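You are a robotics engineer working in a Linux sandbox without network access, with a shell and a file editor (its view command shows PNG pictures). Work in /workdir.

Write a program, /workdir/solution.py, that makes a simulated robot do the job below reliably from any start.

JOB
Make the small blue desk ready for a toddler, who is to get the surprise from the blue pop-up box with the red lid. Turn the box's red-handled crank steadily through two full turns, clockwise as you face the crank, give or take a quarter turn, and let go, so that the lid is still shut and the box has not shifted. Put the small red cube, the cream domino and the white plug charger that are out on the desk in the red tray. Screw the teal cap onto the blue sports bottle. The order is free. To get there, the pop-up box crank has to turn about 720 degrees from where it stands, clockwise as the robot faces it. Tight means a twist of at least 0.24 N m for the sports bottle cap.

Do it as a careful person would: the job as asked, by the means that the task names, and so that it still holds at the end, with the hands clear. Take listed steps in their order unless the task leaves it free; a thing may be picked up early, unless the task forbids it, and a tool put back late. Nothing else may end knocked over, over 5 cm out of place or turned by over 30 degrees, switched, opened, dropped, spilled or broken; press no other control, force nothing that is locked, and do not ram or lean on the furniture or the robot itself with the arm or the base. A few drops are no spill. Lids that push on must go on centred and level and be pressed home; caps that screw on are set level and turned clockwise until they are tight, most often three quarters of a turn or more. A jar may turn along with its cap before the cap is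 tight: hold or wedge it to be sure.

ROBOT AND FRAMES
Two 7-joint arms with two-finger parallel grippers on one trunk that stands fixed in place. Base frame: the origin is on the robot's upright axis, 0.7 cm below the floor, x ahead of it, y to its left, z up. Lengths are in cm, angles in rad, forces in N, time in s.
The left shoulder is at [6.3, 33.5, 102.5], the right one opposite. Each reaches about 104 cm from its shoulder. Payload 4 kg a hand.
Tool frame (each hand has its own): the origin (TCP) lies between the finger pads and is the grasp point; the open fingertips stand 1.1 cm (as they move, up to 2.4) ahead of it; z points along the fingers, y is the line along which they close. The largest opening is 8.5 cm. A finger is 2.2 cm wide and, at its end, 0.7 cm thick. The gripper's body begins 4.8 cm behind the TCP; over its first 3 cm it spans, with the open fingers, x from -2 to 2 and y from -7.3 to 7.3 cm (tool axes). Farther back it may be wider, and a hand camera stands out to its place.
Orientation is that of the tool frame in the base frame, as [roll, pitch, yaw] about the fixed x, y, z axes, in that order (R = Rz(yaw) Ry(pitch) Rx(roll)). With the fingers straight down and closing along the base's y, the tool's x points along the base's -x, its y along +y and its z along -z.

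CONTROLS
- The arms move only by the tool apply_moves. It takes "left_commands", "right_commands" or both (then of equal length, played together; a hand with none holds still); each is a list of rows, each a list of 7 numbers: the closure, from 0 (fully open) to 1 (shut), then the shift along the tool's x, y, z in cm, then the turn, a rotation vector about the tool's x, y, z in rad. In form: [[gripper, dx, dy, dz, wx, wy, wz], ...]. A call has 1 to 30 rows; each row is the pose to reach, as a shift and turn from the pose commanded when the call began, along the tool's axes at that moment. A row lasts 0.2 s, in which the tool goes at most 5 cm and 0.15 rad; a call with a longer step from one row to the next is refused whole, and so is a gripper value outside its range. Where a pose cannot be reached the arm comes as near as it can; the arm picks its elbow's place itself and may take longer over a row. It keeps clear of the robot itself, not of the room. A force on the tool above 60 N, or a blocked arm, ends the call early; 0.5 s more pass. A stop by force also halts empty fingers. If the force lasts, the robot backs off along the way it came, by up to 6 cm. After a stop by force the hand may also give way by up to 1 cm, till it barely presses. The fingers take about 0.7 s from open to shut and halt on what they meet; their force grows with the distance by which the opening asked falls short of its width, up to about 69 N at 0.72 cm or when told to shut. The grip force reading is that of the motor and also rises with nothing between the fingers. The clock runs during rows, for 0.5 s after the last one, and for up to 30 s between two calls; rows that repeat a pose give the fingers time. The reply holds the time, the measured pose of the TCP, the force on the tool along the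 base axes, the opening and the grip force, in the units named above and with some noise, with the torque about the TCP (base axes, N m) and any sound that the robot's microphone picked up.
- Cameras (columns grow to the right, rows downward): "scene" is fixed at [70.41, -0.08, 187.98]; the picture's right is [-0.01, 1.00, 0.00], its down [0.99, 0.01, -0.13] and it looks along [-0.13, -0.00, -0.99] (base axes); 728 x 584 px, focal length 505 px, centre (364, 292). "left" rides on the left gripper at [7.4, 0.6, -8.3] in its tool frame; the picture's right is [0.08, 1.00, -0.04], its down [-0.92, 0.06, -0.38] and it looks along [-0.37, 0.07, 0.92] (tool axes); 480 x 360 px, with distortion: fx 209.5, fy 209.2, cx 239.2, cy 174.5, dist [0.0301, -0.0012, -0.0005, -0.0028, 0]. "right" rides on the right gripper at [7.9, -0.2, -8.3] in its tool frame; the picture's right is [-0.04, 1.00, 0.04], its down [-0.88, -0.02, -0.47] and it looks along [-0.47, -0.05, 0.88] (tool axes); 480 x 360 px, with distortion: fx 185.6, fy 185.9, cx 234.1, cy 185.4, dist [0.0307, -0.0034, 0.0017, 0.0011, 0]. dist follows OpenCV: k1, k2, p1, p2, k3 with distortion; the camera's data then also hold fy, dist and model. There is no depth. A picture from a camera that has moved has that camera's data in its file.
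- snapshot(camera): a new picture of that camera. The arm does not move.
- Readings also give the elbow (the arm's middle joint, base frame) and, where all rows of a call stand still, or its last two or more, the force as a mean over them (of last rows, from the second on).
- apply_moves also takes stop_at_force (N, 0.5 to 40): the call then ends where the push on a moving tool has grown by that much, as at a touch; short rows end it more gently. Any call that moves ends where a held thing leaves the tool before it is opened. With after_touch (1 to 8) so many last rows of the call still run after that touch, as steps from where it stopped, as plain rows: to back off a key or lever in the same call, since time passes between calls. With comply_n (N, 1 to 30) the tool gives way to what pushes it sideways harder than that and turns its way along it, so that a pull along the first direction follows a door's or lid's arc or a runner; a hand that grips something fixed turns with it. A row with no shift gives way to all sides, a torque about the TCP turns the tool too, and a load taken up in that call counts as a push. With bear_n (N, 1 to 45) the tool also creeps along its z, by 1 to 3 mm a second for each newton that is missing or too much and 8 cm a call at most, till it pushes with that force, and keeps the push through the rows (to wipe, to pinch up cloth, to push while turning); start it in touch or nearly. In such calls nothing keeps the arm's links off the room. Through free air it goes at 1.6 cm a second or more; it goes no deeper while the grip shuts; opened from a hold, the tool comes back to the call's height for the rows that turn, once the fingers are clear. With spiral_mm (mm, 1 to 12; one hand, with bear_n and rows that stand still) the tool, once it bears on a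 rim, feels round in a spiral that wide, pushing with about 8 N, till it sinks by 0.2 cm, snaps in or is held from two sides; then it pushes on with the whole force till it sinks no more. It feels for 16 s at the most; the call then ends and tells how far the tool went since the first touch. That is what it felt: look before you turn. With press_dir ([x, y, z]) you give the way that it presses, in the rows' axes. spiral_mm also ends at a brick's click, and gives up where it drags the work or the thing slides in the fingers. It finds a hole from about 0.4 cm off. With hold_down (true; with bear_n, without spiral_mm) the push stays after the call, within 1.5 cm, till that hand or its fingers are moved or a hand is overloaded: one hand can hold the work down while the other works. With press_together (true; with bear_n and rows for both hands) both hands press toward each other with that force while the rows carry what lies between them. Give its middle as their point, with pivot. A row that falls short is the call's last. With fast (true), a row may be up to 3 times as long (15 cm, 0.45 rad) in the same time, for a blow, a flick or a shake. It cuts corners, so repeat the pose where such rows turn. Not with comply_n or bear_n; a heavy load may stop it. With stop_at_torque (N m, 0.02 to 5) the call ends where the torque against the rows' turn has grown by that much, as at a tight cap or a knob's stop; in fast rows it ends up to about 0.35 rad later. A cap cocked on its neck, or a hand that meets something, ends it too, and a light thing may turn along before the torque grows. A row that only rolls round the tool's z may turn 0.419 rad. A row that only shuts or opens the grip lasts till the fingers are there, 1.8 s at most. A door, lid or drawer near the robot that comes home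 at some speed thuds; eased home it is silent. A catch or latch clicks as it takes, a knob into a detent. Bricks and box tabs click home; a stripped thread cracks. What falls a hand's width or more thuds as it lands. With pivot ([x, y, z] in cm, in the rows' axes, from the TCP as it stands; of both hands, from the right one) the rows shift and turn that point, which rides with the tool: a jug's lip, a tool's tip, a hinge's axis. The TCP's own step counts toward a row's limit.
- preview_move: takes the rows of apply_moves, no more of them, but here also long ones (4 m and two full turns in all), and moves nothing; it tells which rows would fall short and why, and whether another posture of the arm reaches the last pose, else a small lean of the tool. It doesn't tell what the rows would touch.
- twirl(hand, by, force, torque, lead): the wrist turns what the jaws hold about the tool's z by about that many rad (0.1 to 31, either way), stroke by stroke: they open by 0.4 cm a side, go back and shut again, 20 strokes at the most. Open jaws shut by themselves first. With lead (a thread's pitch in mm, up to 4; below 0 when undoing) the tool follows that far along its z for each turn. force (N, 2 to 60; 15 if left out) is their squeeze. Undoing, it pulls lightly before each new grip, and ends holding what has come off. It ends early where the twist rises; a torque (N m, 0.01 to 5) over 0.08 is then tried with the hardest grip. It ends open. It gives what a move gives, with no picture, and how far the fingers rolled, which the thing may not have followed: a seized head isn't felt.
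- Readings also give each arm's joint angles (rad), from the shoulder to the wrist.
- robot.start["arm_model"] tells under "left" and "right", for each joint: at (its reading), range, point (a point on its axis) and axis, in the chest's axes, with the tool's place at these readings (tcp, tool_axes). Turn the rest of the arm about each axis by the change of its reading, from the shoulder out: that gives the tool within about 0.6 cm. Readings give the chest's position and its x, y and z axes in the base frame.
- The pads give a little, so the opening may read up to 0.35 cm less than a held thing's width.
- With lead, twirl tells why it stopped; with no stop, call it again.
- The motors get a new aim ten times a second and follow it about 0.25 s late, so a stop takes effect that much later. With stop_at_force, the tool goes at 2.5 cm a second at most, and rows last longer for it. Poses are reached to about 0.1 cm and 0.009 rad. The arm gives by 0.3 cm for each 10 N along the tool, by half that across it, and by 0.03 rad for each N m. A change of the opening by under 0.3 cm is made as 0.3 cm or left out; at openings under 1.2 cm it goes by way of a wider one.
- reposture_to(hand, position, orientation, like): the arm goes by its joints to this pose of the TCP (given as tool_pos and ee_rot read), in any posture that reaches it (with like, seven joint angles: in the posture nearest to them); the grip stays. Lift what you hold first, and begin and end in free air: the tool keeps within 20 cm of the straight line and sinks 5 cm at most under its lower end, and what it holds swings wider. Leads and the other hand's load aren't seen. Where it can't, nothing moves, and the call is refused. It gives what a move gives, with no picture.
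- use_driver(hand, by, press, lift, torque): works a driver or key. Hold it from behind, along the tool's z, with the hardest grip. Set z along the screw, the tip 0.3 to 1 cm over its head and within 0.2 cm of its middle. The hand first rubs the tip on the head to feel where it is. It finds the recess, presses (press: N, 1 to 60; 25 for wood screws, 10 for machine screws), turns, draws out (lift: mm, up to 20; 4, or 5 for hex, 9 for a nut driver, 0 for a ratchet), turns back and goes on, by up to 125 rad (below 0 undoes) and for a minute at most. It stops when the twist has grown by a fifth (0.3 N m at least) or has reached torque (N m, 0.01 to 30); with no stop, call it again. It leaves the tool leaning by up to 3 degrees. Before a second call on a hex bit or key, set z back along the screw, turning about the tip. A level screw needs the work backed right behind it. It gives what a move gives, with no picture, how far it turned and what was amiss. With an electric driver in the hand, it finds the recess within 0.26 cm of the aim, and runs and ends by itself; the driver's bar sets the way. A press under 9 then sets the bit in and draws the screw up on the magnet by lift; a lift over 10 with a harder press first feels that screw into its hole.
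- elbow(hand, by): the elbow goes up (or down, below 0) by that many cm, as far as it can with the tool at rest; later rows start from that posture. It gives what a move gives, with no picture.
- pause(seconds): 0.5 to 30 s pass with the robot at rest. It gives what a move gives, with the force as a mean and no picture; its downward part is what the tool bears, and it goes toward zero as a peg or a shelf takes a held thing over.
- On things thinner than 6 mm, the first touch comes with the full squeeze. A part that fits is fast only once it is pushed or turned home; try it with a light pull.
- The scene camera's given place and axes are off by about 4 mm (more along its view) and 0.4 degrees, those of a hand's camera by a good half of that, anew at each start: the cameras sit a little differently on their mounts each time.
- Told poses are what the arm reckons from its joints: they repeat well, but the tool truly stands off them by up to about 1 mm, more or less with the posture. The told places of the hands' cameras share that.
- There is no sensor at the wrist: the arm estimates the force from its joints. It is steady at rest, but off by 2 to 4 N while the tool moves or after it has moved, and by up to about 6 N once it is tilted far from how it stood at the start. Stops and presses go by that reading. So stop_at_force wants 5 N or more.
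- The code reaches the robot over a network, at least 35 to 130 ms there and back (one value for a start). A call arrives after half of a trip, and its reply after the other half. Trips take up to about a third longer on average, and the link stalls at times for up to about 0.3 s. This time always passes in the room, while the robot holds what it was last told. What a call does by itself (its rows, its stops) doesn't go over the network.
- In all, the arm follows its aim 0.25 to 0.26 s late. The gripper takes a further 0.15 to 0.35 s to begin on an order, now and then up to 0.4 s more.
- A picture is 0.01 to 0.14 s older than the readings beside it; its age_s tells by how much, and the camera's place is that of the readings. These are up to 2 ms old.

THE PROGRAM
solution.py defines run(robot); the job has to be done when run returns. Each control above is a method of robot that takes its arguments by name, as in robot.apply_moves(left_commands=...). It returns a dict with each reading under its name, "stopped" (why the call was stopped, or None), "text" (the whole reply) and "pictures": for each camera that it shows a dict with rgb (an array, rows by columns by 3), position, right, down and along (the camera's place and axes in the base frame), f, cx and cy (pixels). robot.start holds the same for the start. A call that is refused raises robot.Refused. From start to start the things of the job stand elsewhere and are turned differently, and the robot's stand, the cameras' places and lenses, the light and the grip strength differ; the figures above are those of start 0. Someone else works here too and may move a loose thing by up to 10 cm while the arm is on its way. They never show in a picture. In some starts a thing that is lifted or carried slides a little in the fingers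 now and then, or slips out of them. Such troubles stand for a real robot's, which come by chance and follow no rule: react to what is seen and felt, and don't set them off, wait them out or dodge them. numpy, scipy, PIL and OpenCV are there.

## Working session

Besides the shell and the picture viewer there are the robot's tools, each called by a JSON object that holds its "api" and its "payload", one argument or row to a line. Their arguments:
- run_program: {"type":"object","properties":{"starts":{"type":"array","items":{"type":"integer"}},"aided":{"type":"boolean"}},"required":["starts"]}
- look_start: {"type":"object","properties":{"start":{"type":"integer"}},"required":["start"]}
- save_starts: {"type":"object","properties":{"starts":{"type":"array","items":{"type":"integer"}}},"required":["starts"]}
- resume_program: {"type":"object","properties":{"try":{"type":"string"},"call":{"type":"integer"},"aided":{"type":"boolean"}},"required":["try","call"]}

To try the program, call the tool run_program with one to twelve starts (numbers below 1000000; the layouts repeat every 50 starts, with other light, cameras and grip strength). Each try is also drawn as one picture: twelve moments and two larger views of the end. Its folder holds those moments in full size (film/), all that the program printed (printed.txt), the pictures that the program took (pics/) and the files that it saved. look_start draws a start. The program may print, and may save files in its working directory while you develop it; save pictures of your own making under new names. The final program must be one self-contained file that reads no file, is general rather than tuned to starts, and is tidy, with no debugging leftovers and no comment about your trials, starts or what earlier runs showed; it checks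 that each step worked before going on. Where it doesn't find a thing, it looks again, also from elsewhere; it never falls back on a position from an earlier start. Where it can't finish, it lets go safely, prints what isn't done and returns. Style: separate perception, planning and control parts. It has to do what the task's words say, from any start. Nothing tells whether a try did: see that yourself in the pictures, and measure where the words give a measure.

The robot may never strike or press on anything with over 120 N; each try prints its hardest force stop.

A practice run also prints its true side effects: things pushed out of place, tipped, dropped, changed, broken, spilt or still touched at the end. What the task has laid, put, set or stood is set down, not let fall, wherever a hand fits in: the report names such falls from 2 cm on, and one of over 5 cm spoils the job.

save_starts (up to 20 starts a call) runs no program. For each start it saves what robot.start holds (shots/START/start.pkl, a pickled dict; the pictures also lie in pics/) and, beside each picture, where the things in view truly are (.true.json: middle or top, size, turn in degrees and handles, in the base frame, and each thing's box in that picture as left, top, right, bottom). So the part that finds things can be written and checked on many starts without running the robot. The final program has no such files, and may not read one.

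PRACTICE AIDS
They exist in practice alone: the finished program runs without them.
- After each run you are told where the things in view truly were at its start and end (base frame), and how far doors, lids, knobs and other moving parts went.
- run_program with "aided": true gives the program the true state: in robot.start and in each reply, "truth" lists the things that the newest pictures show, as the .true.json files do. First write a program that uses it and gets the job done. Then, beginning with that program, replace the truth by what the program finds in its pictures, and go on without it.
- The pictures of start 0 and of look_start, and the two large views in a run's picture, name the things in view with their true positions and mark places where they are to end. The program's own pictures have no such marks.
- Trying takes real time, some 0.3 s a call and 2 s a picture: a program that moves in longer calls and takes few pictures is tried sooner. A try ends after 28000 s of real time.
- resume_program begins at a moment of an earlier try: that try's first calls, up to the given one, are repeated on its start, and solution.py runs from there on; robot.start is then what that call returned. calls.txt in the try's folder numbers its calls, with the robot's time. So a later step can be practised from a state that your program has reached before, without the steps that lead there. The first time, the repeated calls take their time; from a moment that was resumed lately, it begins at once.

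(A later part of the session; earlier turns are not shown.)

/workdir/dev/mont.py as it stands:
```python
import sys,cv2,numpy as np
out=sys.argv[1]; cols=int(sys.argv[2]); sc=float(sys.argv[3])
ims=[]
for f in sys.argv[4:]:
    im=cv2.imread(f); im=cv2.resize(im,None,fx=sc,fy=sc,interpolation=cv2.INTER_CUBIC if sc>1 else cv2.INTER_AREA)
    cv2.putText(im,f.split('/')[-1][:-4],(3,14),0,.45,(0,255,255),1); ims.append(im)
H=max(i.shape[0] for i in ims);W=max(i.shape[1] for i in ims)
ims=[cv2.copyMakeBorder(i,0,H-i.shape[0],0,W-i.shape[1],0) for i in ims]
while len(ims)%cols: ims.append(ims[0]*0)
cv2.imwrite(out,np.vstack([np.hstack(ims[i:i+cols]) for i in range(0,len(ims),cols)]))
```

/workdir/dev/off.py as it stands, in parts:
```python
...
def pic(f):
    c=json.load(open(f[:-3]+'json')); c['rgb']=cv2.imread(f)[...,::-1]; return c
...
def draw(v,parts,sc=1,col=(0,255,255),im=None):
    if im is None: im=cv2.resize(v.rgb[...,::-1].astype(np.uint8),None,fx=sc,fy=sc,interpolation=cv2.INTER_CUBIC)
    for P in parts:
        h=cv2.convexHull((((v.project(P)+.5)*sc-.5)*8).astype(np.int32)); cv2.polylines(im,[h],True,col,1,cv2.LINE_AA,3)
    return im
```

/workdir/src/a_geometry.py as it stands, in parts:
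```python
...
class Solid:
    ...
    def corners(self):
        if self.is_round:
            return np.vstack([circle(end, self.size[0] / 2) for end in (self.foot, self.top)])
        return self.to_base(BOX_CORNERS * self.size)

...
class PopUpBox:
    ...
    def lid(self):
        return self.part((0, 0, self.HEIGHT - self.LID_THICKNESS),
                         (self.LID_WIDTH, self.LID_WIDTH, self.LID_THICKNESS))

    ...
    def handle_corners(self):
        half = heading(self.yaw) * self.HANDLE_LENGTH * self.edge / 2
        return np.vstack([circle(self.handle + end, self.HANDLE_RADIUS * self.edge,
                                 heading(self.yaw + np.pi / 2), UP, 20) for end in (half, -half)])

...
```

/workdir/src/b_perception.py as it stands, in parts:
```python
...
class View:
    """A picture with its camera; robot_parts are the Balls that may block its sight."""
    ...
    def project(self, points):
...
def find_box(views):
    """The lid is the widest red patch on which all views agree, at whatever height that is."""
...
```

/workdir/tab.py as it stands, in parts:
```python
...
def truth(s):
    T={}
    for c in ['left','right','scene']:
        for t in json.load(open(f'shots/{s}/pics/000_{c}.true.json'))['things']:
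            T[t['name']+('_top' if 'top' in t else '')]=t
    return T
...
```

```bash
cd /workdir && cat src/c_planning.py
```

```text
# =============================================================================
# Planning: reach, clearance, grasps and paths
# =============================================================================

SIDES = {"left": 1.0, "right": -1.0}
UPPER_ARM, FOREARM, HAND_LENGTH = 42.1, 31.4, 31.0
NEAREST_WRIST, FARTHEST_WRIST = 26.5, 72.0
FULL_OPENING = 8.5
FINGER_HALF_WIDTH, FINGER_THICKNESS = 1.1, 0.75
LOOK_DISTANCE = 8.0
THIN = 1.5
SIDE_GRIP_TILT = 80 * DEG


def other_side(side):
    return "left" if side == "right" else "right"


def shoulder(side):
    return np.array([6.3, 33.5 * SIDES[side], 102.5])


def outward(side, point):
    return bearing(point - shoulder(side))


def wrist_of(pose):
    return pose.p - HAND_LENGTH * pose.axes[:, 2]


def tip_lead(opening):
    """How far the fingertips stand ahead of the TCP; they close along an arc."""
    return np.sqrt(5.715 ** 2 - (opening / 2 - 0.5) ** 2) * 0.93 - 2.9


@lru_cache(maxsize=None)
def _hand_balls(opening):
    tip, half = tip_lead(opening), opening / 2
    balls = []
    for side in (-1, 1):
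        for back in np.linspace(0.3, 3.6, 6):
            r = 0.33 + 0.08 * back
            balls += [(x * (1.15 - r), side * (half + r), tip - back, r) for x in (-1, 0, 1)]
        links = [((half + 2.2, tip - 5.6), (5.6 + 0.1 * opening, tip - 10.6), 0.95),
                 ((half + 0.8, tip - 4.5), (1.3, -7.7), 0.8)]
        for start, end, r in links:
            balls += [(x * (2 - r), side * y, z, r)
                      for y, z in np.linspace(start, end, 5) for x in (-1, 1)]
        balls += [(7.7, side * 0.9, -9.6, 1.9)]
        balls += [(5.4, side * 2.2, z, 2.6) for z in (-13.5, -16.5)]
    balls += [(0, y, -6.8, 2.0) for y in (-1.8, 0, 1.8)]
    balls += [(0, 0, z, 4.0) for z in (-10.5, -13)]
    balls += [(0, 0, z, 4.9) for z in np.linspace(-17, -HAND_LENGTH, 5)]
    balls = np.array(balls)
    return Balls(balls[:, :3], balls[:, 3])


def hand_balls(opening):
    """Fingers, gripper, camera and wrist in tool axes."""
    return _hand_balls(round(float(min(opening, FULL_OPENING)), 1))


def loaded_hand(opening, pose, solid):
    """The hand together with a solid that it has gripped at pose."""
    skin = pose.to_tool(solid.skin())
    return hand_balls(opening).joined(Balls(skin, np.zeros(len(skin))))


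def elbow_up(side, wrist):
    """Azimuth, shoulder pitch and elbow bend that put the wrist there."""
    reach = wrist - shoulder(side)
    span = np.clip(np.linalg.norm(reach), UPPER_ARM - FOREARM + 1, UPPER_ARM + FOREARM - 0.01)
    lift = np.arccos((UPPER_ARM ** 2 + span ** 2 - FOREARM ** 2) / (2 * UPPER_ARM * span))
    bend = np.arccos((span ** 2 - UPPER_ARM ** 2 - FOREARM ** 2) / (2 * UPPER_ARM * FOREARM))
    return bearing(reach), np.arctan2(np.hypot(*reach[:2]), reach[2]) - lift, bend


def posture(side, pose):
    """Joint angles for a pose, with the elbow up and the wrist least twisted."""
    azimuth, pitch, bend = elbow_up(side, wrist_of(pose))
    forearm = yaw_matrix(azimuth) @ turn_about((0, 1, 0), pitch + bend)
    m = forearm.T @ pose.axes @ yaw_matrix(np.pi)
    roll, spin = np.arctan2(m[1, 2], m[0, 2]), np.arctan2(m[2, 1], -m[2, 0])
    flex = np.arccos(np.clip(m[2, 2], -1, 1))
    if abs(roll) + abs(spin) > np.pi:
        roll, flex, spin = wrap(roll + np.pi), -flex, wrap(spin + np.pi)
    sign = SIDES[side]
    return np.array([-sign * azimuth, pitch, 0.0, bend, sign * roll, flex, sign * spin])


def strain(side, pose):
    """How awkward a pose is for an arm: about 0 if easy, infinite if out of reach."""
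    wrist = wrist_of(pose)
    span = np.linalg.norm(wrist - shoulder(side))
    trunk = min(apart(wrist, shoulder(each)) for each in SIDES)
    if not NEAREST_WRIST <= span <= FARTHEST_WRIST or (trunk < 16 and wrist[2] < 120):
        return np.inf
    roll, flex, spin = np.abs(posture(side, pose)[4:])
    if flex > 1.95 or spin > 2.7:
        return np.inf
    return (max(0, span - 67) / 4 + max(0, 33 - span) / 5 + max(0, 24 - trunk) / 8
            + 3 * max(0, flex - 1.6) + max(0, spin - 1.6) + 0.1 * (roll + spin))


def arm_balls(side, poses, hand):
    """Hand and forearm at these poses, in the base frame."""
    centres = []
    for pose in poses:
        wrist = wrist_of(pose)
        azimuth, pitch, _ = elbow_up(side, wrist)
        elbow = shoulder(side) + UPPER_ARM * (heading(azimuth) * np.sin(pitch) + UP * np.cos(pitch))
        centres += [pose.to_base(hand.centres), np.linspace(wrist, elbow, 7)]
    return Balls(np.vstack(centres), np.tile(np.r_[hand.radii, [5.5] * 7], len(poses)))


def clearances(side, poses, hand, obstacles):
    """The gap between the arm and the nearest obstacle at each pose."""
    arm = arm_balls(side, poses, hand)
    gaps = np.min([each.distance(arm.centres) for each in obstacles], axis=0) - arm.radii
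    return gaps.reshape(len(poses), -1).min(axis=1)


def clearance(side, poses, hand, obstacles):
    return float(clearances(side, poses, hand, obstacles).min())


def cheapest_first(options):
    """The plans of (cost, plan) pairs in order, leaving out impossible ones."""
    return [plan for cost, plan in sorted(options, key=lambda each: each[0]) if np.isfinite(cost)]


def rest_pose(side, target):
    """A pose in front of the desk from which the hand's camera looks at target."""
    place = np.array([38.0, 30.0 * SIDES[side] + 0.5 * target[1], 117.0])
    return Pose(place, hand_axes(0.7 * bearing(target - place), 52 * DEG))


def lookout_poses(world):
    """Poses over the desk from which to see behind the tall things."""
    depth, width, height = world.desk.size
    for along, across in product((-0.25, 0.05), (-0.3, 0.0, 0.3)):
        place = world.desk.to_base((along * depth, across * width, height + 37))
        options = []
        for side, tilt in product(SIDES, (25 * DEG, 40 * DEG, 55 * DEG)):
            pose = Pose(place, hand_axes(outward(side, place), tilt))
            if clearance(side, [pose], hand_balls(FULL_OPENING), world.obstacles()) > 2:
                options.append((strain(side, pose) + tilt + apart(place, shoulder(side)) / 50, (side, pose)))
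        yield from cheapest_first(options)[:1]


def routes(side, start, goal, hand, obstacles, desk, margin, lift_cost):
    """Clear ways from start to goal as lists of poses, short and low ones first."""
    depth, width, _ = desk.size
    vias = [None, (start.p + goal.p) / 2, shoulder(side) + 45 * heading(outward(side, goal.p))]
    vias += [desk.to_base((u * depth, v * width, 0))
             for u, v in product((-0.3, -0.1, 0.1, 0.25), np.linspace(-0.4, 0.4, 7))]
    low, high = sorted((start.p[2], goal.p[2]))
    levels = [None] + [z for z in high + np.array([0, 3, 7, 12, 18, 26, 34]) if z < desk.top[2] + 56]
    tilt = np.mean([np.arccos(np.clip(-pose.axes[2, 2], -1, 1)) for pose in (start, goal)])
    halfway = start.axes @ Rotation.from_rotvec(start.turn_to(goal) / 2).as_matrix()
    options = []
    for via, level in product(vias, levels):
        way = [start, goal]
        if level is not None:
            way[1:1] = [Pose(at_height(pose.p, level), pose.axes) for pose in (start, goal)]
        if via is not None:
            middle = Pose(at_height(via, (low + high) / 2 if level is None else level), halfway)
            if abs(wrap(middle.azimuth - outward(side, via))) > 2.2:
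                middle = middle.swung(middle.p, np.pi)
            way.insert(len(way) // 2, middle)
        length = sum(np.linalg.norm(b.p - a.p) for a, b in zip(way, way[1:]))
        lift = 0 if level is None else level - high
        options.append((length + lift_cost * lift + 2 * (via is not None), way))
    at_start, at_goal = clearances(side, [start, goal], hand, obstacles)
    for way in cheapest_first(options):
        poses = interpolate(way, 2.0, 0.12)
        spans = np.linalg.norm([wrist_of(pose) - shoulder(side) for pose in poses], axis=1)
        if spans.min() < NEAREST_WRIST - 1 or spans.max() > FARTHEST_WRIST + 0.7:
            continue
        places = np.array([pose.p for pose in poses])
        wanted = np.minimum(at_start + 0.15 * np.linalg.norm(places - start.p, axis=1),
                            at_goal + 0.15 * np.linalg.norm(places - goal.p, axis=1))
        if (clearances(side, poses, hand, obstacles) > np.minimum(wanted - 0.3, margin)).all():
            yield way[1:]


# --- Small things into the tray ----------------------------------------------

class Grasp(NamedTuple):
    side: str
    pose: Pose
    above: Pose
    opening: float
    width: float


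def pinch_pose(body, azimuth, tilt, lean, width, opening):
    """The pose at which the pads close on the middle of a small block."""
    height = body.size[2]
    gap = 0.12 if height < THIN else 0.3 * height
    tip_height = (gap * np.cos(tilt) ** 2 + FINGER_HALF_WIDTH * abs(np.sin(tilt))
                  + opening / 2 * abs(np.sin(lean)))
    rise = height / 2 - tip_height
    ahead = np.tan(tilt) * rise if rise >= 0 or tilt == 0 else np.clip(-rise / np.tan(tilt), -0.8, 0.8)
    axes = hand_axes(azimuth, tilt, lean)
    tip = body.foot + UP * tip_height + heading(azimuth) * ahead
    return Pose(tip - axes[:, 2] * tip_lead(width), axes)


def item_grasps(world, item, sides):
    """Clear grasps of a small thing with their costs."""
    obstacles = world.obstacles(item.name)
    tall = [each for each in obstacles if each.size[2] > 5]
    tilts = np.array([0, 15, -15, 30, -30, 42, 54]) * DEG
    leans = (0.0,) if item.body.size[2] < THIN else (0.0, 14 * DEG, -14 * DEG)
    options = []
    for side, quarter, tilt, lean, spare in product(sides, range(4), tilts, leans, (2.0, 1.1)):
        width = item.body.size[1 - quarter % 2]
        if (item.pins and quarter % 2) or width + spare > FULL_OPENING:
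            continue
        pose = pinch_pose(item.body, item.body.yaw + quarter * np.pi / 2, tilt, lean, width, width + spare)
        above = pose.shifted(-LOOK_DISTANCE * pose.axes[:, 2])
        effort = max(strain(side, each) for each in (pose, above, pose.raised(4)))
        if not np.isfinite(effort):
            continue
        way = interpolate([above, pose, pose.raised(4)], 2.0, 1.0)
        gap = clearance(side, [above] + way, hand_balls(width + spare), obstacles)
        if gap < 0.15:
            continue
        sight = np.linspace(above.to_base(np.array([7.7, 0, -8.3])), item.body.top, 15)
        hidden = min(each.distance(sight).min() for each in tall) < 1.5
        cost = (effort + 1.2 * abs(tilt) + 0.5 * (tilt < 0) + 10 * abs(lean) + 2 * hidden
                + 2.5 * max(0, 1.3 - gap) + (2 - spare) + 0.3 * (width - min(item.body.size[:2])))
        options.append((cost, Grasp(side, pose, above, width + spare, width)))
    return sorted(options, key=lambda each: each[0])


def moved_with(pose, solid, target):
    """Where the hand is once the solid that it took at pose stands as target."""
    return pose.swung(solid.foot, target.yaw - solid.yaw).shifted(target.foot - solid.foot)


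def tray_spots(world, item, is_last):
    """Free places on the tray's floor with their costs; the middle is kept for the last thing."""
    inner, whole = world.tray.inner, item.whole
    others = [each.whole for each in world.items.values() if each.name != item.name]
    options = []
    for along, across, turn in product(np.linspace(-0.36, 0.36, 17), (0, -0.15, 0.15), range(24)):
        foot = inner.to_base((along * inner.size[0], across * inner.size[1], 0))
        spot = Solid(foot, whole.size, inner.yaw + turn * 15 * DEG)
        skin = spot.skin()
        gap = min([-inner.flat_distance(skin).max() - 0.25]
                  + [each.flat_distance(skin).min() for each in others])
        if gap < 0.25:
            continue
        free_middle = (np.sign(along) * inner.to_own(skin)[:, 0]).min() if along else -whole.size[0] / 2
        overhang = max(0, world.desk.flat_distance(foot) + 2)
        cost = 2 * max(0, 1.0 - gap) + abs(across) + overhang
        options.append((cost - (0.2 * gap if is_last else 0.5 * free_middle), spot))
    return sorted(options, key=lambda each: each[0])


def desk_spots(world, item):
    """Free places on the desk, nearer to the tray, where a thing can be gripped anew."""
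    depth, width, height = world.desk.size
    obstacles = world.obstacles(item.name)
    options = []
    for u, v in product(np.linspace(-0.35, 0.2, 6), np.linspace(-0.4, 0.4, 13)):
        foot = world.desk.to_base((u * depth, v * width, height))
        gap = min(each.distance(foot + UP) for each in obstacles)
        if gap > 6 and apart(foot, item.body.foot) > 6:
            cost = max(apart(foot, shoulder(side)) for side in SIDES) / 5 - min(gap, 10) / 2
            options += [(cost, Solid(foot, item.whole.size, turn * np.pi / 4)) for turn in range(8)]
    return sorted(options, key=lambda each: each[0])


def release_opening(width):
    return width + 0.8


def set_down_poses(world, item, grasp, spots, count):
    """Up to count clear poses that set the gripped item on one of the spots, with their costs."""
    obstacles = world.obstacles(item.name)
    hand = hand_balls(release_opening(grasp.width))
    options = []
    for cost, spot in spots:
        if len(options) >= count and cost > options[count - 1][0]:
            break
        pose = moved_with(grasp.pose, item.whole, spot)
        effort = max(strain(grasp.side, pose), strain(grasp.side, pose.raised(5)))
        if np.isfinite(effort):
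            gap = clearance(grasp.side, [pose.raised(z) for z in (0, 2.5, 5)], hand, obstacles)
            if gap > 0.15:
                options.append((cost + effort + 2.5 * max(0, 0.9 - gap), (pose, spot)))
                options.sort(key=lambda each: each[0])
    return options[:count]


def plan_transfer(world, item, spots, sides):
    """Grasps of the item after which it can be set on one of the spots, best first."""
    options = []
    for cost, grasp in item_grasps(world, item, sides):
        if len(options) >= 8:
            break
        options += [(cost + more, grasp) for more, _ in set_down_poses(world, item, grasp, spots, 1)]
    return cheapest_first(options)


# --- The cap and the bottle --------------------------------------------------

def side_grip(centre, azimuth, tilt=SIDE_GRIP_TILT):
    return Pose(centre, hand_axes(azimuth, tilt))


def backed_off(pose, by):
    """The pose drawn back on the level, against the way that the fingers point."""
    return pose.shifted(-by * heading(pose.azimuth))


def cap_grasps(world, side):
    """Grasps of the cap's wall that keep the fingers off its spout, best first."""
    cap, hand = world.cap, hand_balls(FULL_OPENING)
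    obstacles = world.obstacles("cap")
    options = []
    for swing, tilt in product(np.arange(-100, 101, 10) * DEG, np.array([25, 35, 45, 52, 60]) * DEG):
        azimuth = outward(side, cap.foot) + swing
        height = 0.35 + tip_lead(cap.width) * np.cos(tilt) + FINGER_HALF_WIDTH * np.sin(tilt)
        pose = backed_off(side_grip(cap.foot + UP * height, azimuth, tilt), 0.3)
        above = backed_off(pose, 3.5).raised(6.5)
        effort = max(strain(side, pose), strain(side, above))
        if not np.isfinite(effort):
            continue
        way = [above] + interpolate([above, pose], 1.5, 1.0)
        gap = clearance(side, way, hand, obstacles)
        spout_gap = min(clearance(side, way, hand, [cap.spout]),
                        clearance(side, [pose], hand_balls(cap.width), [cap.spout]))
        if gap > 0.5 and spout_gap > 0:
            cost = effort + max(0, 2 - gap) + 3 * max(0, 0.9 - spout_gap) + 2 * abs(tilt - 52 * DEG)
            options.append((cost, Grasp(side, pose, above, FULL_OPENING, cap.width)))
    return cheapest_first(options)


def neck_views(over):
    """Two poses from which the hand sees the neck past the cap that it holds over it."""
    return [backed_off(over, 15).raised(1.5), backed_off(over, 8.5)]


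def capping_poses(world, side, grip, cap, bottle):
    """Poses that hold the cap, as gripped at grip, just over the bottle's mouth."""
    obstacles = world.obstacles("cap", "bottle")
    options = []
    for swing in np.arange(-40, 41, 10) * DEG:
        turn = outward(side, bottle.mouth) + swing - grip.azimuth
        over = grip.swung(cap.foot, turn).shifted(bottle.mouth + UP - cap.foot)
        way = neck_views(over) + [over, over.raised(-3)]
        gap = clearance(side, way, hand_balls(FULL_OPENING), obstacles)
        if gap > 1:
            effort = max(strain(side, pose) for pose in way)
            options.append((effort + 0.5 * max(0, 3 - gap) + 0.3 * abs(swing), over))
    return cheapest_first(options)


def stroke_azimuths(side, centre, obstacles):
    """The longest clockwise run of azimuths at which a side grip of centre is possible."""
    best, run = [], []
    for swing in np.arange(70, -51, -10) * DEG:
        azimuth = outward(side, centre) + swing
        pose = side_grip(centre, azimuth)
        if strain(side, pose) < 1.5 and clearance(side, [pose], hand_balls(FULL_OPENING), obstacles) > 1.2:
            run = run + [azimuth]
            best = max(best, run, key=len)
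        else:
            run = []
    return best


def bottle_holds(world, side, bottle, cap):
    """Poses at which side holds the bottle, each with the other hand's strokes, best first."""
    obstacles = world.obstacles("cap", "bottle")
    hand, seated = hand_balls(FULL_OPENING), cap.seated_on(bottle)
    options = []
    for swing, tilt, share in product(np.array([0, -12, 12, -24]) * DEG,
                                      (76 * DEG, 86 * DEG), (0.6, 0.72)):
        centre = bottle.foot + UP * share * bottle.height
        pose = side_grip(centre, outward(side, centre) + swing * SIDES[side], tilt)
        way = [backed_off(pose, by) for by in (0, 3, 6, 9)]
        effort = max(strain(side, way[0]), strain(side, way[-1]))
        if effort > 1.3:
            continue
        gap = clearance(side, way, hand, obstacles + [world.desk])
        if gap < 1.5 or clearance(side, [pose], hand, seated.solids()) < 0.5:
            continue
        strokes = stroke_azimuths(other_side(side), seated.wall.middle,
                                  obstacles + [arm_balls(side, way, hand)])
        if len(strokes) >= 3:
            cost = effort + 0.5 * max(0, 3 - gap) - 0.3 * min(len(strokes), 5)
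            options.append((cost, (pose, strokes[-5:])))
    return cheapest_first(options)


def bottle_carries(world, side, bottle, place, height):
    """Pairs of side grips, height over the desk, that take the bottle straight to place."""
    obstacles = world.obstacles("bottle", "cap")
    options = []
    for swing in np.arange(-30, 31, 10) * DEG:
        azimuth = outward(side, bottle.mouth) + swing
        start, end = (side_grip(at_height(each, bottle.foot[2] + height), azimuth)
                      for each in (bottle.foot, place))
        way = [backed_off(start, 9), start, end, backed_off(end, 7)]
        if clearance(side, interpolate(way, 3.0, 1.0), hand_balls(FULL_OPENING), obstacles) > 1.5:
            options.append((max(strain(side, pose) for pose in way) + 0.3 * abs(swing), (start, end)))
    return cheapest_first(options)


def capping_place(world, side):
    """The place nearest to the bottle where side can cap it while the other hand holds it."""
    bottle, cap = world.bottle, world.cap
    radius = bottle.BOOT_WIDTH * bottle.height / 2
    obstacles = world.obstacles("bottle")
    grasps = cap_grasps(world, side)[:6]
    shifts = [np.zeros(3)] + [far * heading(angle) for far in np.arange(3, 34, 3)
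                              for angle in np.array([135, 120, 150, 105, 165, 90, 180, 75, 200, 60, 225, 270]) * DEG]
    for shift in shifts:
        place = bottle.foot + shift
        if shift.any():
            track = np.linspace(bottle.foot, place, 12) + UP * 0.5
            gaps = np.min([each.distance(track) for each in obstacles], axis=0) - radius
            if (gaps.min() < min(1.5, gaps[0] - 0.1) or gaps[-1] < 2
                    or world.desk.flat_distance(place) > -radius - 2):
                continue
        moved = bottle.standing_at(place)
        if (bottle_holds(world, other_side(side), moved, cap)
                and any(capping_poses(world, side, grasp.pose, cap, moved) for grasp in grasps)
                and (not shift.any() or bottle_carries(world, side, bottle, place, bottle.height))):
            return place
    return None


# --- The crank ---------------------------------------------------------------

class Cranking(NamedTuple):
    """Shut fingertips that push the handle round from behind.

    The handle doesn't spin on its arm, so a grip on it would drag the box along.
    The fingers keep their attitude: slant is their angle to the shaft, and roll
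    turns the plane of that slant about the shaft, away from upright.
    """
    side: str
    slant: float
    roll: float

    def pose(self, box, angle):
        """Where the hand is when its fingertips have pushed the crank to angle."""
        shaft = heading(box.yaw)
        rolled = turn_about(shaft, self.roll)
        up = rolled @ UP
        right = np.cross(shaft, up)
        sin, cos = np.sin(self.slant), np.cos(self.slant)
        length = box.HANDLE_LENGTH * box.edge
        overlap = 0.75 * length
        # Seen along the shaft, the part of the fingers beside the handle is a rectangle.
        low = -tip_lead(0) * sin - FINGER_HALF_WIDTH * cos
        high = -tip_lead(0) * sin + FINGER_HALF_WIDTH * cos + overlap * sin / cos
        half = FINGER_THICKNESS
        corners = np.array([(half, low), (-half, low), (-half, high), (half, high), (half, low)])
        # In each quarter turn the handle rolls round one corner and slides along the next side.
        own = (angle - self.roll) % (2 * np.pi)
        quarter = min(int(own / (np.pi / 2)), 3)
        share = own / (np.pi / 2) - quarter
        normal = (quarter + min(1, 2 * share)) * np.pi / 2
        touch = corners[quarter] + max(0, 2 * share - 1) * (corners[quarter + 1] - corners[quarter])
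        across = (box.THROW * box.edge * np.array([np.sin(own), np.cos(own)]) - touch
                  - box.HANDLE_RADIUS * box.edge * np.array([np.cos(normal), -np.sin(normal)]))
        depth = overlap - length / 2 - tip_lead(0) * cos - FINGER_HALF_WIDTH * sin
        return Pose(box.hub + shaft * depth + right * across[0] + up * across[1],
                    rolled @ hand_axes(box.yaw, np.pi / 2 - self.slant))

    def lap(self, box):
        return [self.pose(box, box.crank + angle) for angle in np.arange(-30, 331, 45) * DEG]

    def entry(self, box):
        """The pose in front of the crank from which the fingers go in behind the handle."""
        return self.lap(box)[0].shifted(-4.5 * heading(box.yaw))


def lid_press(box, azimuth, tilt, back):
    """The pose at which shut fingertips just touch the lid."""
    axes = hand_axes(azimuth, tilt)
    tip = box.lid_top + heading(box.yaw) * back + UP * FINGER_HALF_WIDTH * np.sin(tilt)
    return Pose(tip - axes[:, 2] * tip_lead(0), axes)


def plan_cranking(world):
    """Ways to crank with one hand, each with the other's (azimuth, tilt, back) on the lid."""
    box, shut = world.box, hand_balls(0)
    obstacles = world.obstacles("box")
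    options = []
    for side, slant, roll in product(SIDES, (30 * DEG, 38 * DEG), np.arange(-50, 51, 25) * DEG):
        cranking = Cranking(side, slant, roll)
        way = [cranking.entry(box)] + cranking.lap(box)
        effort = max(strain(side, pose) for pose in way)
        if not np.isfinite(effort):
            continue
        gap = clearance(side, way, shut, obstacles + [box.body, box.latch])
        if gap < 0.8 or clearance(side, way, shut, [world.desk]) < 0.4:
            continue
        swept, holder, presses = arm_balls(side, way, shut), other_side(side), []
        for swing, tilt, back in product(np.arange(-60, 61, 30) * DEG, np.arange(0, 46, 15) * DEG, (0, 2.5)):
            press = (outward(holder, box.lid_top) + swing, tilt, back)
            poses = [lid_press(box, *press).raised(z) for z in (0, 5)]
            more = max(strain(holder, pose) for pose in poses)
            if np.isfinite(more):
                room = clearance(holder, poses, shut, obstacles + [swept])
                if room > 1.5:
                    presses.append((more + tilt + 0.1 * back + 0.4 * max(0, 6 - room), press))
        for more, press in sorted(presses)[:2]:
            cost = effort + more + 2 * slant + 0.5 * abs(roll) + max(0, 1.5 - gap)
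            options.append((cost, (cranking, press)))
    return cheapest_first(options)
```

```bash
cd /workdir && cat src/d_control.py; cat dev/off.py dev/t1.py dev/collect.py
```

```text
# =============================================================================
# Control: moving an arm and feeling what happens
# =============================================================================

class Setback(Exception):
    """A step didn't work out; the job looks again and decides what to do."""


class Slipped(Setback):
    """What the hand held has left the fingers."""


class Link:
    """The robot together with its latest readings."""

    def __init__(self, robot):
        self.robot = robot
        self.readings = robot.start

    def act(self, control, **arguments):
        """Run a control that gives readings; return why it stopped early, if it did."""
        try:
            self.readings = getattr(self.robot, control)(**arguments)
        except self.robot.Refused as refusal:
            raise Setback(f"the robot refused {control}: {refusal}") from None
        return self.readings["stopped"]

    def picture(self, camera):
        return self.robot.snapshot(camera=camera)["pictures"][camera]


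class Arm:
    MAX_ROWS = 30

    def __init__(self, link, side):
        self.link, self.side = link, side
        self.closure = 0.0
        self.load = None

    def reading(self, name):
        return np.array(self.link.readings[f"{self.side}_{name}"], float)

    @property
    def pose(self):
        return Pose(self.reading("tool_pos"), Rotation.from_euler("xyz", self.reading("ee_rot")).as_matrix())

    @property
    def opening(self):
        return float(self.reading("gripper_width"))

    @property
    def hand(self):
        """The hand's shape in tool axes, with what it holds."""
        return hand_balls(self.opening) if self.load is None else self.load

    def balls(self):
        """Hand and forearm as they stand."""
        forearm = Balls(np.linspace(wrist_of(self.pose), self.reading("elbow"), 7), np.full(7, 5.5))
        return Balls(self.pose.to_base(self.hand.centres), self.hand.radii).joined(forearm)

    def _rows(self, poses):
        start, rows, before = self.pose, [], np.zeros(3)
        for pose in poses:
            turn = start.turn_to(pose)
            if np.linalg.norm(turn - before) > np.pi:
                turn *= 1 - 2 * np.pi / np.linalg.norm(turn)
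            before = turn
            rows.append([self.closure, *start.to_tool(pose.p).tolist(), *turn.tolist()])
        return {f"{self.side}_commands": rows}

    def can_follow(self, poses):
        """Whether the arm reaches all these poses in turn, from its present posture."""
        way = interpolate([self.pose, *poses], 100.0, 0.8)[:self.MAX_ROWS]
        try:
            return "fall short" not in self.link.robot.preview_move(**self._rows(way))["text"]
        except self.link.robot.Refused:
            return False

    def play(self, poses, **options):
        """One call with a row for each pose; returns why it stopped early, if it did."""
        stopped = self.link.act("apply_moves", **self._rows(poses), **options)
        if self.load is not None and (self.opening < 0.3 or "left the tool" in (stopped or "")):
            self.load = None
            raise Slipped(f"the {self.side} hand lost what it held")
        return stopped

    def move(self, *poses, step=3.5, turn=0.12):
        """Go through poses in free air."""
        way = interpolate([self.pose, *poses], step, turn)
        for first in range(0, len(way), self.MAX_ROWS):
            part = way[first:first + self.MAX_ROWS]
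            stopped = self.play(part)
            if stopped or np.linalg.norm(self.pose.p - part[-1].p) > 1.4:
                raise Setback(f"the {self.side} hand didn't get there: {stopped or 'out of reach'}")

    def settle(self, pose, step=2.0):
        """Go to pose and take out what is left of the error."""
        for _ in range(3):
            self.move(pose, step=step)
            if np.linalg.norm(self.pose.p - pose.p) < 0.1 and np.linalg.norm(self.pose.turn_to(pose)) < 0.012:
                break

    def feel(self, pose, force=8.0, step=0.5):
        """Go slowly toward pose; True if something stopped the hand on the way."""
        way = interpolate([self.pose, pose], step, 0.05)
        return any(self.play(way[first:first + self.MAX_ROWS], stop_at_force=force)
                   for first in range(0, len(way), self.MAX_ROWS))

    def press_down(self, force):
        """Push down on what the hand touches and keep pushing."""
        down = (self.pose.axes.T @ -UP).tolist()
        self.play([self.pose] * 8, bear_n=force, press_dir=down, hold_down=True)

    def open_to(self, opening):
        self.load = None
        self.closure = float(np.clip(1 - opening / FULL_OPENING, 0, 1))
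        for _ in range(2):
            if abs(self.opening - opening) > 0.2:
                self.play([self.pose])

    def grip(self, width, tolerance):
        """Shut the fingers; True if they halt at about that width."""
        self.closure = 1.0
        for _ in range(2):
            self.play([self.pose])
            if self.reading("grasp_force") > 20:
                break
        return abs(self.opening - width) < tolerance

    def carry(self, solid):
        """From now on the gripped solid counts as part of the hand."""
        self.load = loaded_hand(self.opening, self.pose, solid)

    def is_twisted(self):
        """Whether the arm has wound itself away from its plain posture."""
        joints, plain = self.reading("joint angles"), posture(self.side, self.pose)
        elbow = shoulder(self.side)[2] + UPPER_ARM * np.cos(plain[1])
        return np.abs(joints[[0, 2, 4, 6]]).max() > 2.3 or self.reading("elbow")[2] < elbow - 12

    def reposture(self, pose):
        """Go to a pose in free air by the joints, ending in the plain posture."""
        self.link.act("reposture_to", hand=self.side, position=pose.p.tolist(),
                      orientation=Rotation.from_matrix(pose.axes).as_euler("xyz").tolist(),
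                      like=posture(self.side, pose).tolist())


import sys,json,glob,time,os
exec(''.join(open('/workdir/src/'+f).read() for f in sorted(os.listdir('/workdir/src')) if f.endswith('.py')))
np.set_printoptions(precision=2,suppress=True,linewidth=200)
def pic(f):
    c=json.load(open(f[:-3]+'json')); c['rgb']=cv2.imread(f)[...,::-1]; return c
def tcap(t):
    y=t['yaw']*DEG
    return Cap(at_height(np.array(t['centre'])-heading(y)*(t['size'][0]-t['size'][1])/2,t['foot_top_z'][0]),t['size'][1],y)
NAMES={'cube':'cube block','domino':'domino','charger':'plug charger'}
def f1(*a): return ' '.join('%.1f'%x for x in np.hstack(a))
def errors(w,T):
    o=[]
    L=T.get('pop-up box lid'); C=T.get('pop-up box crank')
    o.append('lev '+f1(w.level-T['domino tray']['foot_top_z'][0])+' desk '+f1(w.desk.size[:2]))
    if C: o.append('hdl '+f1(w.box.handle-C['handles'][0],(w.box.yaw-bearing(C['axis']))/DEG))
    t=T.get('sports bottle')
    if t: o.append('bot '+(f1(w.bottle.mouth-at_height(t['centre'],t['foot_top_z'][1])) if w.bottle else 'NONE'))
    t=T.get('sports bottle cap')
    if t: o.append('cap '+(f1((w.cap.foot-tcap(t).foot)[:2])+' %d'%(wrap(w.cap.yaw-tcap(t).yaw)/DEG) if w.cap else 'NONE'))
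    t=T['domino tray']
    o.append('tray '+(f1((w.tray.outer.foot-t['centre'])[:2],w.tray.outer.size[0]-t['size'][0],wrap(2*(w.tray.outer.yaw-t['yaw']*DEG))/2/DEG) if w.tray else 'NONE'))
    for n,k in (('cube',4),('domino',2),('charger',1)):
        t=T.get(NAMES[n]); i=w.items.get(n)
        if t: o.append(n[:3]+' '+(f1((i.whole.foot-t['centre'])[:2],i.whole.size[2]-t['size'][2])+' %d'%(wrap(k*(i.body.yaw-t['yaw']*DEG))/k/DEG) if i else 'NONE'))
    return '|'.join(o)
def draw(v,parts,sc=1,col=(0,255,255),im=None):
    if im is None: im=cv2.resize(v.rgb[...,::-1].astype(np.uint8),None,fx=sc,fy=sc,interpolation=cv2.INTER_CUBIC)
    for P in parts:
        h=cv2.convexHull((((v.project(P)+.5)*sc-.5)*8).astype(np.int32)); cv2.polylines(im,[h],True,col,1,cv2.LINE_AA,3)
    return im
exec(open('/workdir/dev/off.py').read())
for D in sorted(glob.glob('runs/011_*')):
    V=[View(pic(sorted(glob.glob(D+f'/pics/*{c}.png'))[-1])) for c in ('scene','left','right')]
    t=time.time(); w=survey(V); T=json.load(open(D+'/truth.json'))
    print(D[14:],'%.1fs'%(time.time()-t),errors(w,T) if w else None)
def run(robot):
    import json
    link=Link(robot); arms={s:Arm(link,s) for s in SIDES}
    c=robot.start['pictures']['scene']
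    y=np.mean([a.pose.p[1] for a in arms.values()])
    out=open('log.txt','w')
    for s,a in arms.items():
        p=rest_pose(s,np.array([70,y,72])); a.reposture(p); print(np.round(posture(s,p),2),a.reading('joint angles'),a.is_twisted(),file=out)
    T={}
    for cam in ('scene','left','right'):
        for t in robot.snapshot(camera=cam)['truth']: T[t['name']+('_top' if 'top' in t else '')]=t
    json.dump(T,open('truth.json','w'))
    print(robot.preview_move(left_commands=[[0,0,0,1,0,0,0]])['text'],file=out)
```

```bash
cd /workdir && python3 dev/t1.py; ls runs/011_start8 runs/011_start8/pics; nproc; cat tab.py
```

```text
1 2.1s lev -0.3 desk 45.3 50.4|hdl 0.1 0.1 -0.3 0.2|bot 0.2 -0.0 -0.7|tray -0.2 -0.1 0.8 0.5|cub 0.0 0.1 0.2 0|dom NONE|cha NONE
14 2.6s lev 0.3 desk 44.5 75.0|hdl 0.1 0.0 0.1 0.4|bot -0.4 0.1 -0.4|tray -0.1 -0.1 0.4 0.4|cub -0.4 0.1 0.1 -1|dom -0.4 0.0 0.0 0|cha -0.4 0.0 -0.0 0
2 3.1s lev 0.4 desk 49.6 88.6|hdl 0.1 -0.1 0.2 0.2|bot -0.5 0.2 -0.1|cap -0.3 0.1 0|tray -0.5 -0.2 0.5 0.5|cub -0.3 -0.1 0.2 1|dom -0.1 -0.1 0.0 0|cha -0.2 -0.0 -0.0 0
4 2.5s lev -0.4 desk 52.0 88.5|hdl 0.7 -0.3 -0.4 -0.1|bot 0.2 -0.4 -0.9|cap NONE|tray 0.4 -0.2 0.8 0.0|cub 0.7 -0.5 0.1 -2|dom 0.6 -0.0 -0.0 0|cha 0.5 0.0 -0.0 0
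53 3.3s lev -0.1 desk 52.4 73.0|hdl 0.4 0.5 -0.2 -0.1|bot 0.4 -0.0 -0.9|tray 0.4 0.0 0.3 0.3|cub 0.1 0.1 0.1 -3|dom 0.1 0.2 0.1 0|cha 0.0 0.1 0.0 0
56 2.7s lev -0.7 desk 44.5 75.0|hdl 0.6 -2.5 -5.8 -0.2|bot 0.4 -0.1 -1.2|tray 0.1 0.3 0.2 -0.0|cub 0.5 0.3 0.1 0|dom 0.4 0.6 0.0 0|cha 0.2 0.5 0.0 0
60 2.5s lev -0.0 desk 44.0 70.0|hdl 0.1 -0.5 -0.1 -0.3|bot -0.2 -0.3 -0.7|tray -0.8 -0.3 1.0 -0.0|cub -0.4 -0.4 0.3 0|dom -0.3 -0.3 0.0 0|cha -0.4 -0.4 0.1 2
63 0.6s None
65 2.8s lev -0.1 desk 51.0 80.5|hdl 0.4 -0.0 -0.0 -0.2|bot 0.3 -0.2 -0.6|tray -0.0 -0.1 0.6 0.5|cub 0.4 -0.1 0.1 0|dom 0.2 0.2 0.1 0|cha 0.1 0.2 -0.0 0
66 2.5s lev 0.0 desk 44.5 71.0|hdl 0.5 -0.5 0.0 0.2|bot 0.3 -0.3 -0.6|tray 0.0 -0.4 0.4 0.7|cub 0.1 -0.3 0.3 0|dom 0.2 -0.4 0.0 1|cha 0.2 -0.5 0.0 0
68 2.5s lev -0.6 desk 50.0 81.5|hdl 0.3 -0.3 -0.6 0.3|bot 0.2 -0.3 -0.8|cap NONE|tray 0.2 -0.4 0.4 0.5|cub 0.2 -0.2 0.2 3|dom 0.1 -0.1 -0.0 0|cha -0.0 -0.0 -0.1 0
8 0.6s None
runs/011_start8:
calls.txt
film
film.png
log.txt
pics
printed.txt
solution.py
truth.json

runs/011_start8/pics:
000_left.json
000_left.png
000_right.json
000_right.png
000_scene.json
000_scene.png
004_scene.json
004_scene.png
005_left.json
005_left.png
006_right.json
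006_right.png
2
import json,pickle,sys,glob,numpy as np
def truth(s):
    T={}
    for c in ['left','right','scene']:
        for t in json.load(open(f'shots/{s}/pics/000_{c}.true.json'))['things']:
            T[t['name']+('_top' if 'top' in t else '')]=t
    return T
if __name__=='__main__':
    S=sorted(int(p.split('/')[1]) for p in glob.glob('shots/*'))
    if len(sys.argv)>1: S=[s for s in S if int(sys.argv[1])<=s<=int(sys.argv[2])]
    names=set()
    for s in S: names|=set(truth(s))
    for n in sorted(names):
        print(n)
        for s in S:
            t=truth(s).get(n)
            if t: print('  ',s,' '.join(f'{v}' for k,v in t.items() if k not in('name','box','moves','shut_open')))
            else: print('  ',s,None)
    for s in S:
        d=pickle.load(open(f'shots/{s}/start.pkl','rb')); p=d['pictures']['scene']
        print(s,p['position'],p['along'],p['f'],p['rgb'].shape,p.get('dist'),d['left_tool_pos'],d['right_tool_pos'],d['chest position'])
```

```bash
cd /workdir && python3 dev/mont.py v/m1.png 3 0.9 $(for s in 8 63 56 1; do for c in scene left right; do ls runs/011_start$s/pics/*$c.png | tail -1; done; done)
```

```text
(no output)
```

View /workdir/v/m1.png

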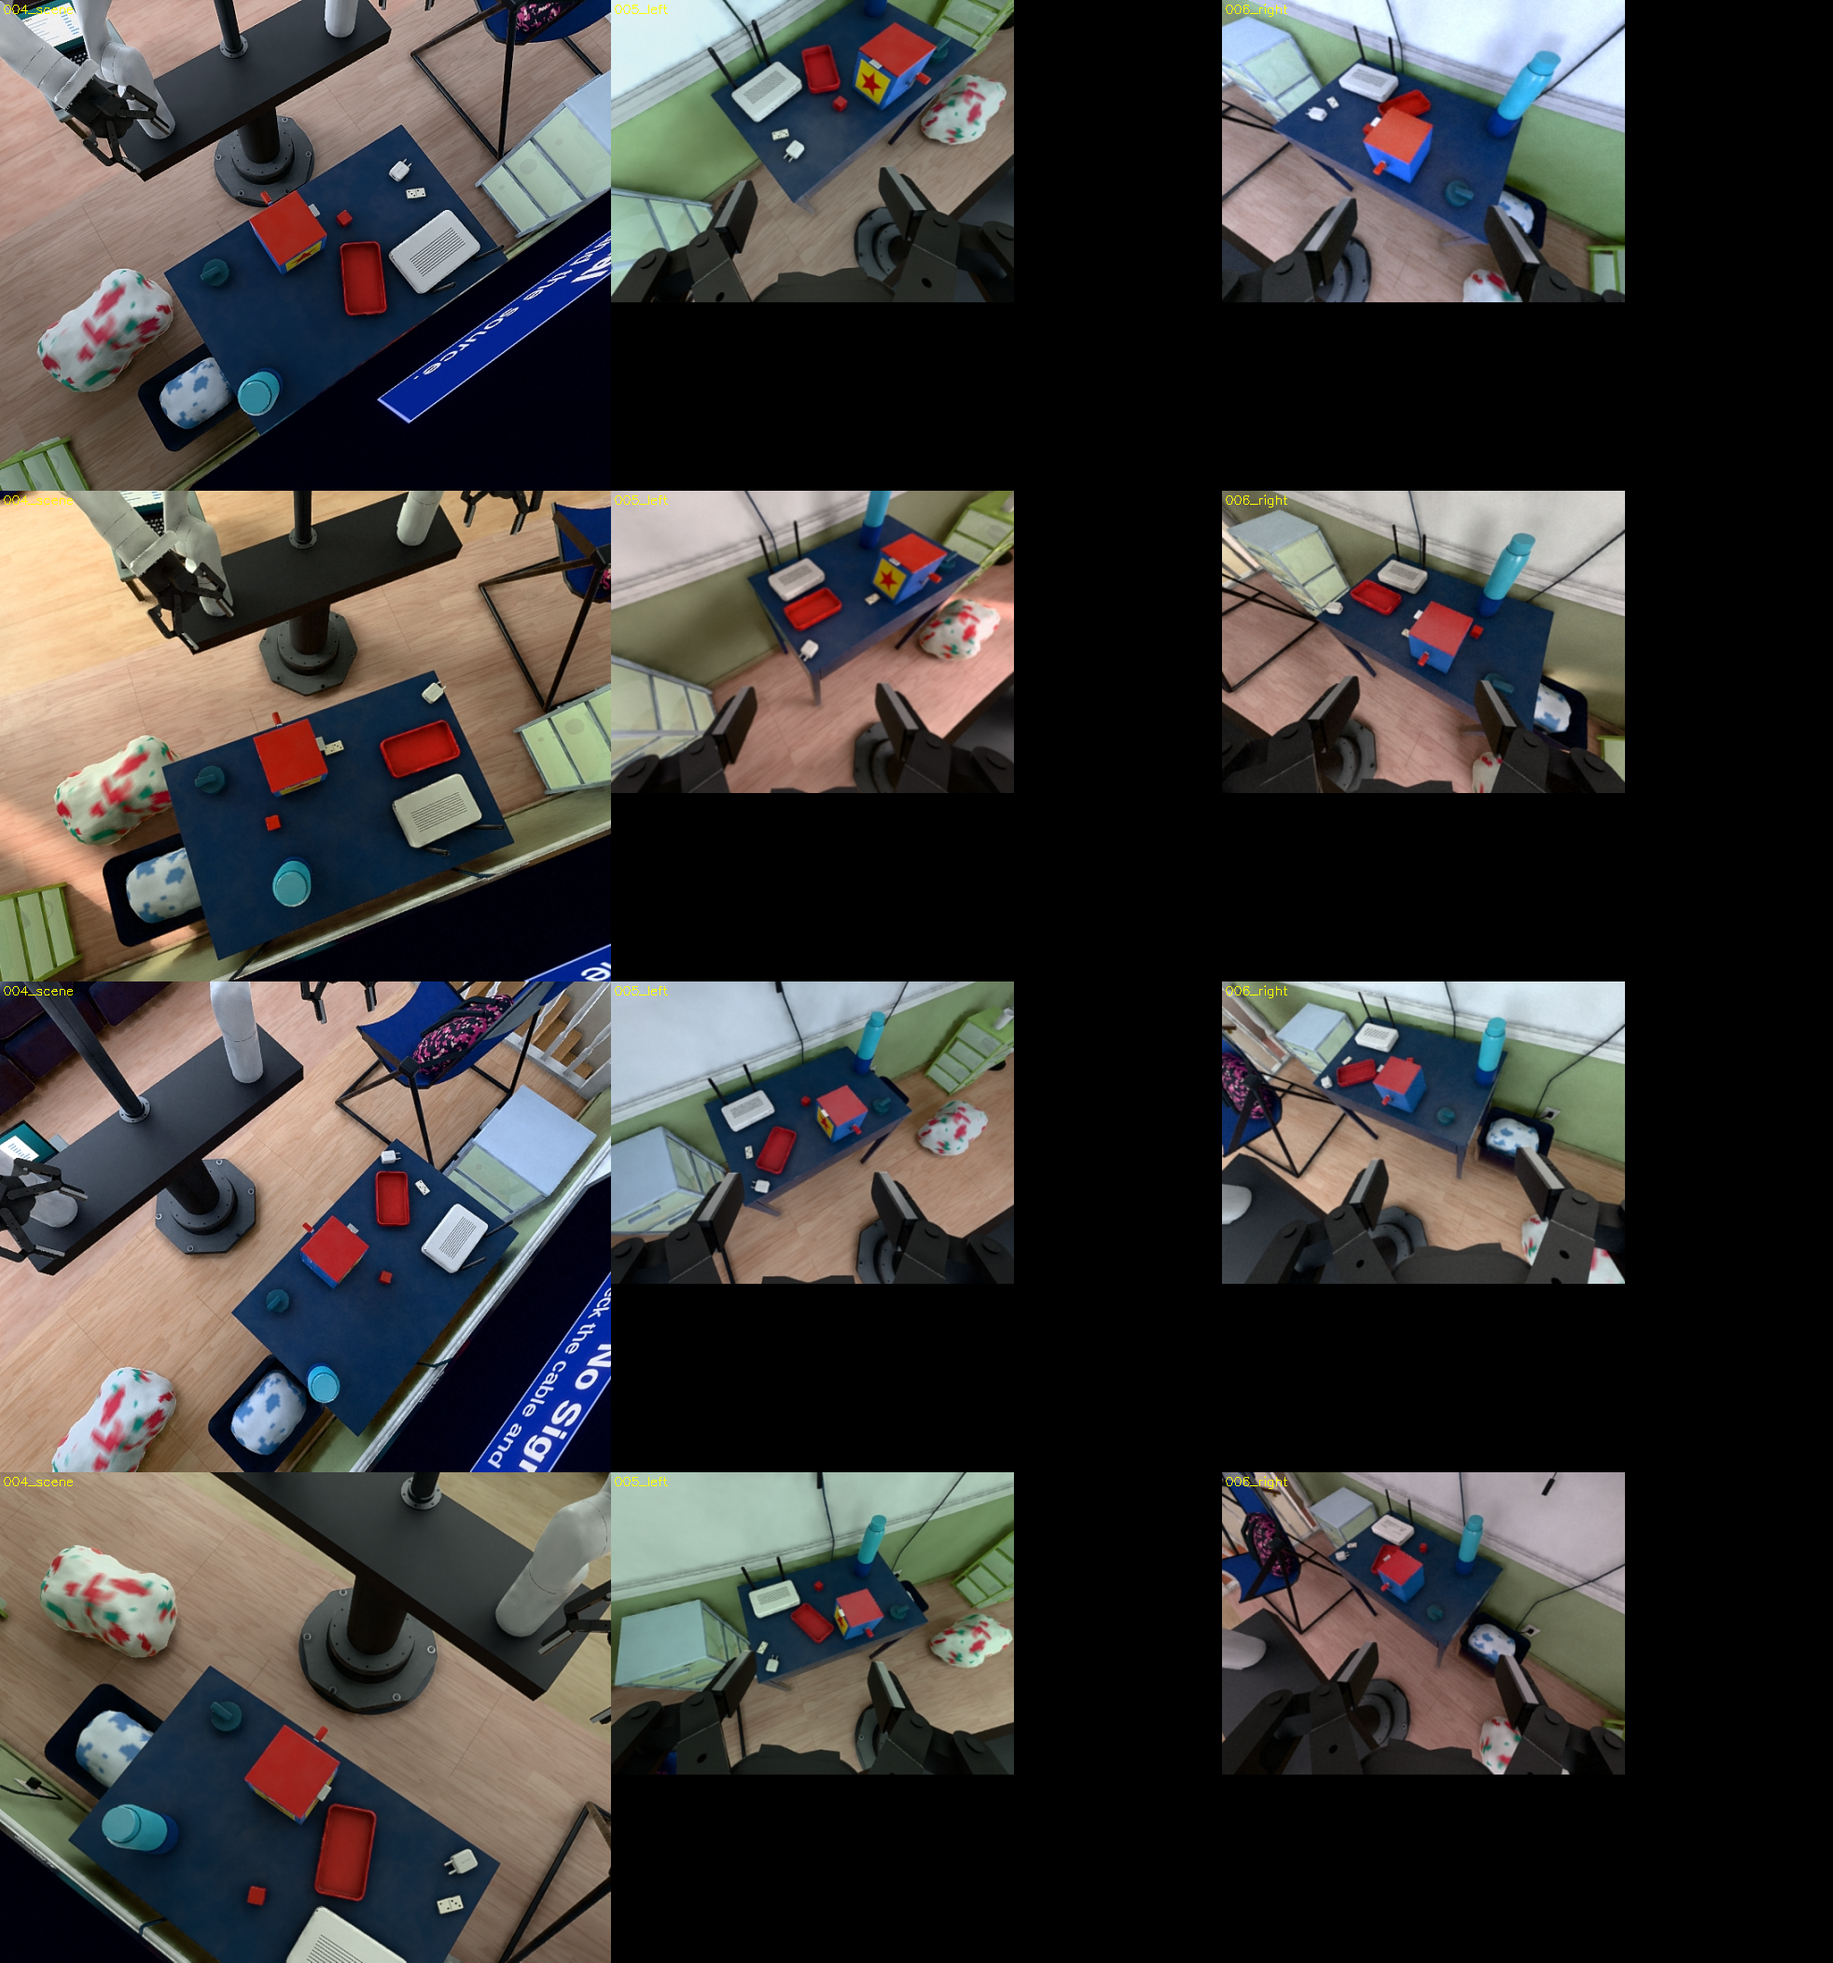

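```bash
cd /workdir && cat > dev/t2.py <<'E'
exec(open('/workdir/dev/off.py').read())
ims=[]
_fb=fit_box
def fit_box(views,box,spread,reach):
    r=_fb(views,box,spread,reach); print(box,'\n ->',r)
    row=[]
    for v in views:
        im=draw(v,[box.lid.corners(),box.handle_corners()],3,(255,255,255)); im=draw(v,[r[0].lid.corners(),r[0].handle_corners()],3,im=im)
        c=(v.project(box.lid_top)*3).astype(int); im=cv2.copyMakeBorder(im,250,250,250,250,0); row.append(im[c[1]+30:c[1]+470,c[0]+30:c[0]+470])
    ims.append(np.hstack(row)); return r
for s in (8,63,56):
    D=f'runs/011_start{s}'
    V=[View(pic(sorted(glob.glob(D+f'/pics/*{c}.png'))[-1])) for c in ('scene','left','right')]
    T=json.load(open(D+'/truth.json')); print(T.get('pop-up box lid'),T.get('pop-up box'),T.get('small desk'),T.get('small desk_top'))
    print(find_box(V))
cv2.imwrite('v/m2.png',np.vstack(ims))
E
python3 dev/t2.py
```

```text
{'name': 'pop-up box lid', 'centre': [58.6, -19.4, 90.9], 'handles': [[58.4, -11.6, 90.9]], 'moves': 'turns', 'axis': [1.0, 0.01, 0.0], 'pivot': [58.7, -26.7, 90.8], 'now': 0.5, 'shut_open': [0.0, 115.0]} {'name': 'pop-up box', 'centre': [58.6, -19.6, 83.5], 'size': [13.9, 13.9, 13.9], 'yaw': -179.0, 'tilt': 0, 'foot_top_z': [76.6, 90.5]} None None
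PopUpBox(lid_top=array([77.96, -9.11, 77.  ]), edge=11.326449125715829, yaw=-0.49394134764598574, crank=np.float64(0.06981317007977318)) 
 -> (PopUpBox(lid_top=array([77.83, -8.87, 78.19]), edge=np.float64(11.356241177382692), yaw=np.float64(-0.5100495016645046), crank=np.float64(0.1581657903595401)), 0.33879781420765026, array([[-1.23,  1.71],
       [ 0.07,  0.07],
       [-0.17, -0.23]]))
None
{'name': 'pop-up box lid', 'centre': [61.9, -30.2, 91.9], 'handles': [[62.1, -22.5, 91.9]], 'moves': 'turns', 'axis': [1.0, -0.03, 0.0], 'pivot': [61.6, -37.6, 91.8], 'now': 0.5, 'shut_open': [0.0, 115.0]} {'name': 'pop-up box', 'centre': [61.9, -30.4, 84.5], 'size': [13.9, 13.9, 13.9], 'yaw': 178.0, 'tilt': 0, 'foot_top_z': [77.6, 91.5]} None None
PopUpBox(lid_top=array([70.64,  1.91, 79.25]), edge=11.288311412033526, yaw=-0.05875572523376427, crank=0.0) 
 -> (PopUpBox(lid_top=array([70.64,  0.91, 78.59]), edge=np.float64(11.433402635644518), yaw=np.float64(-0.05907761535450495), crank=np.float64(0.0)), 0.46301369863013697, array([[-0.42, -0.71],
       [ 0.07,  0.26],
       [ 0.43, -0.24]]))
None
None None None None
PopUpBox(lid_top=array([64.9 , 13.48, 77.75]), edge=10.410369021221271, yaw=0.07130750305693023, crank=np.float64(2.0245819323134224)) 
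 -> (PopUpBox(lid_top=array([64.45, 13.28, 78.83]), edge=np.float64(12.105407298614024), yaw=np.float64(0.08622505540695898), crank=np.float64(2.1894322665410084)), 0.8321678321678322, array([[ 1.19, -3.74],
       [-0.54, -0.83],
       [ 0.67,  0.67]]))
PopUpBox(lid_top=array([64.45, 13.28, 78.83]), edge=np.float64(12.105407298614024), yaw=np.float64(0.08622505540695898), crank=np.float64(2.1894322665410084))
```

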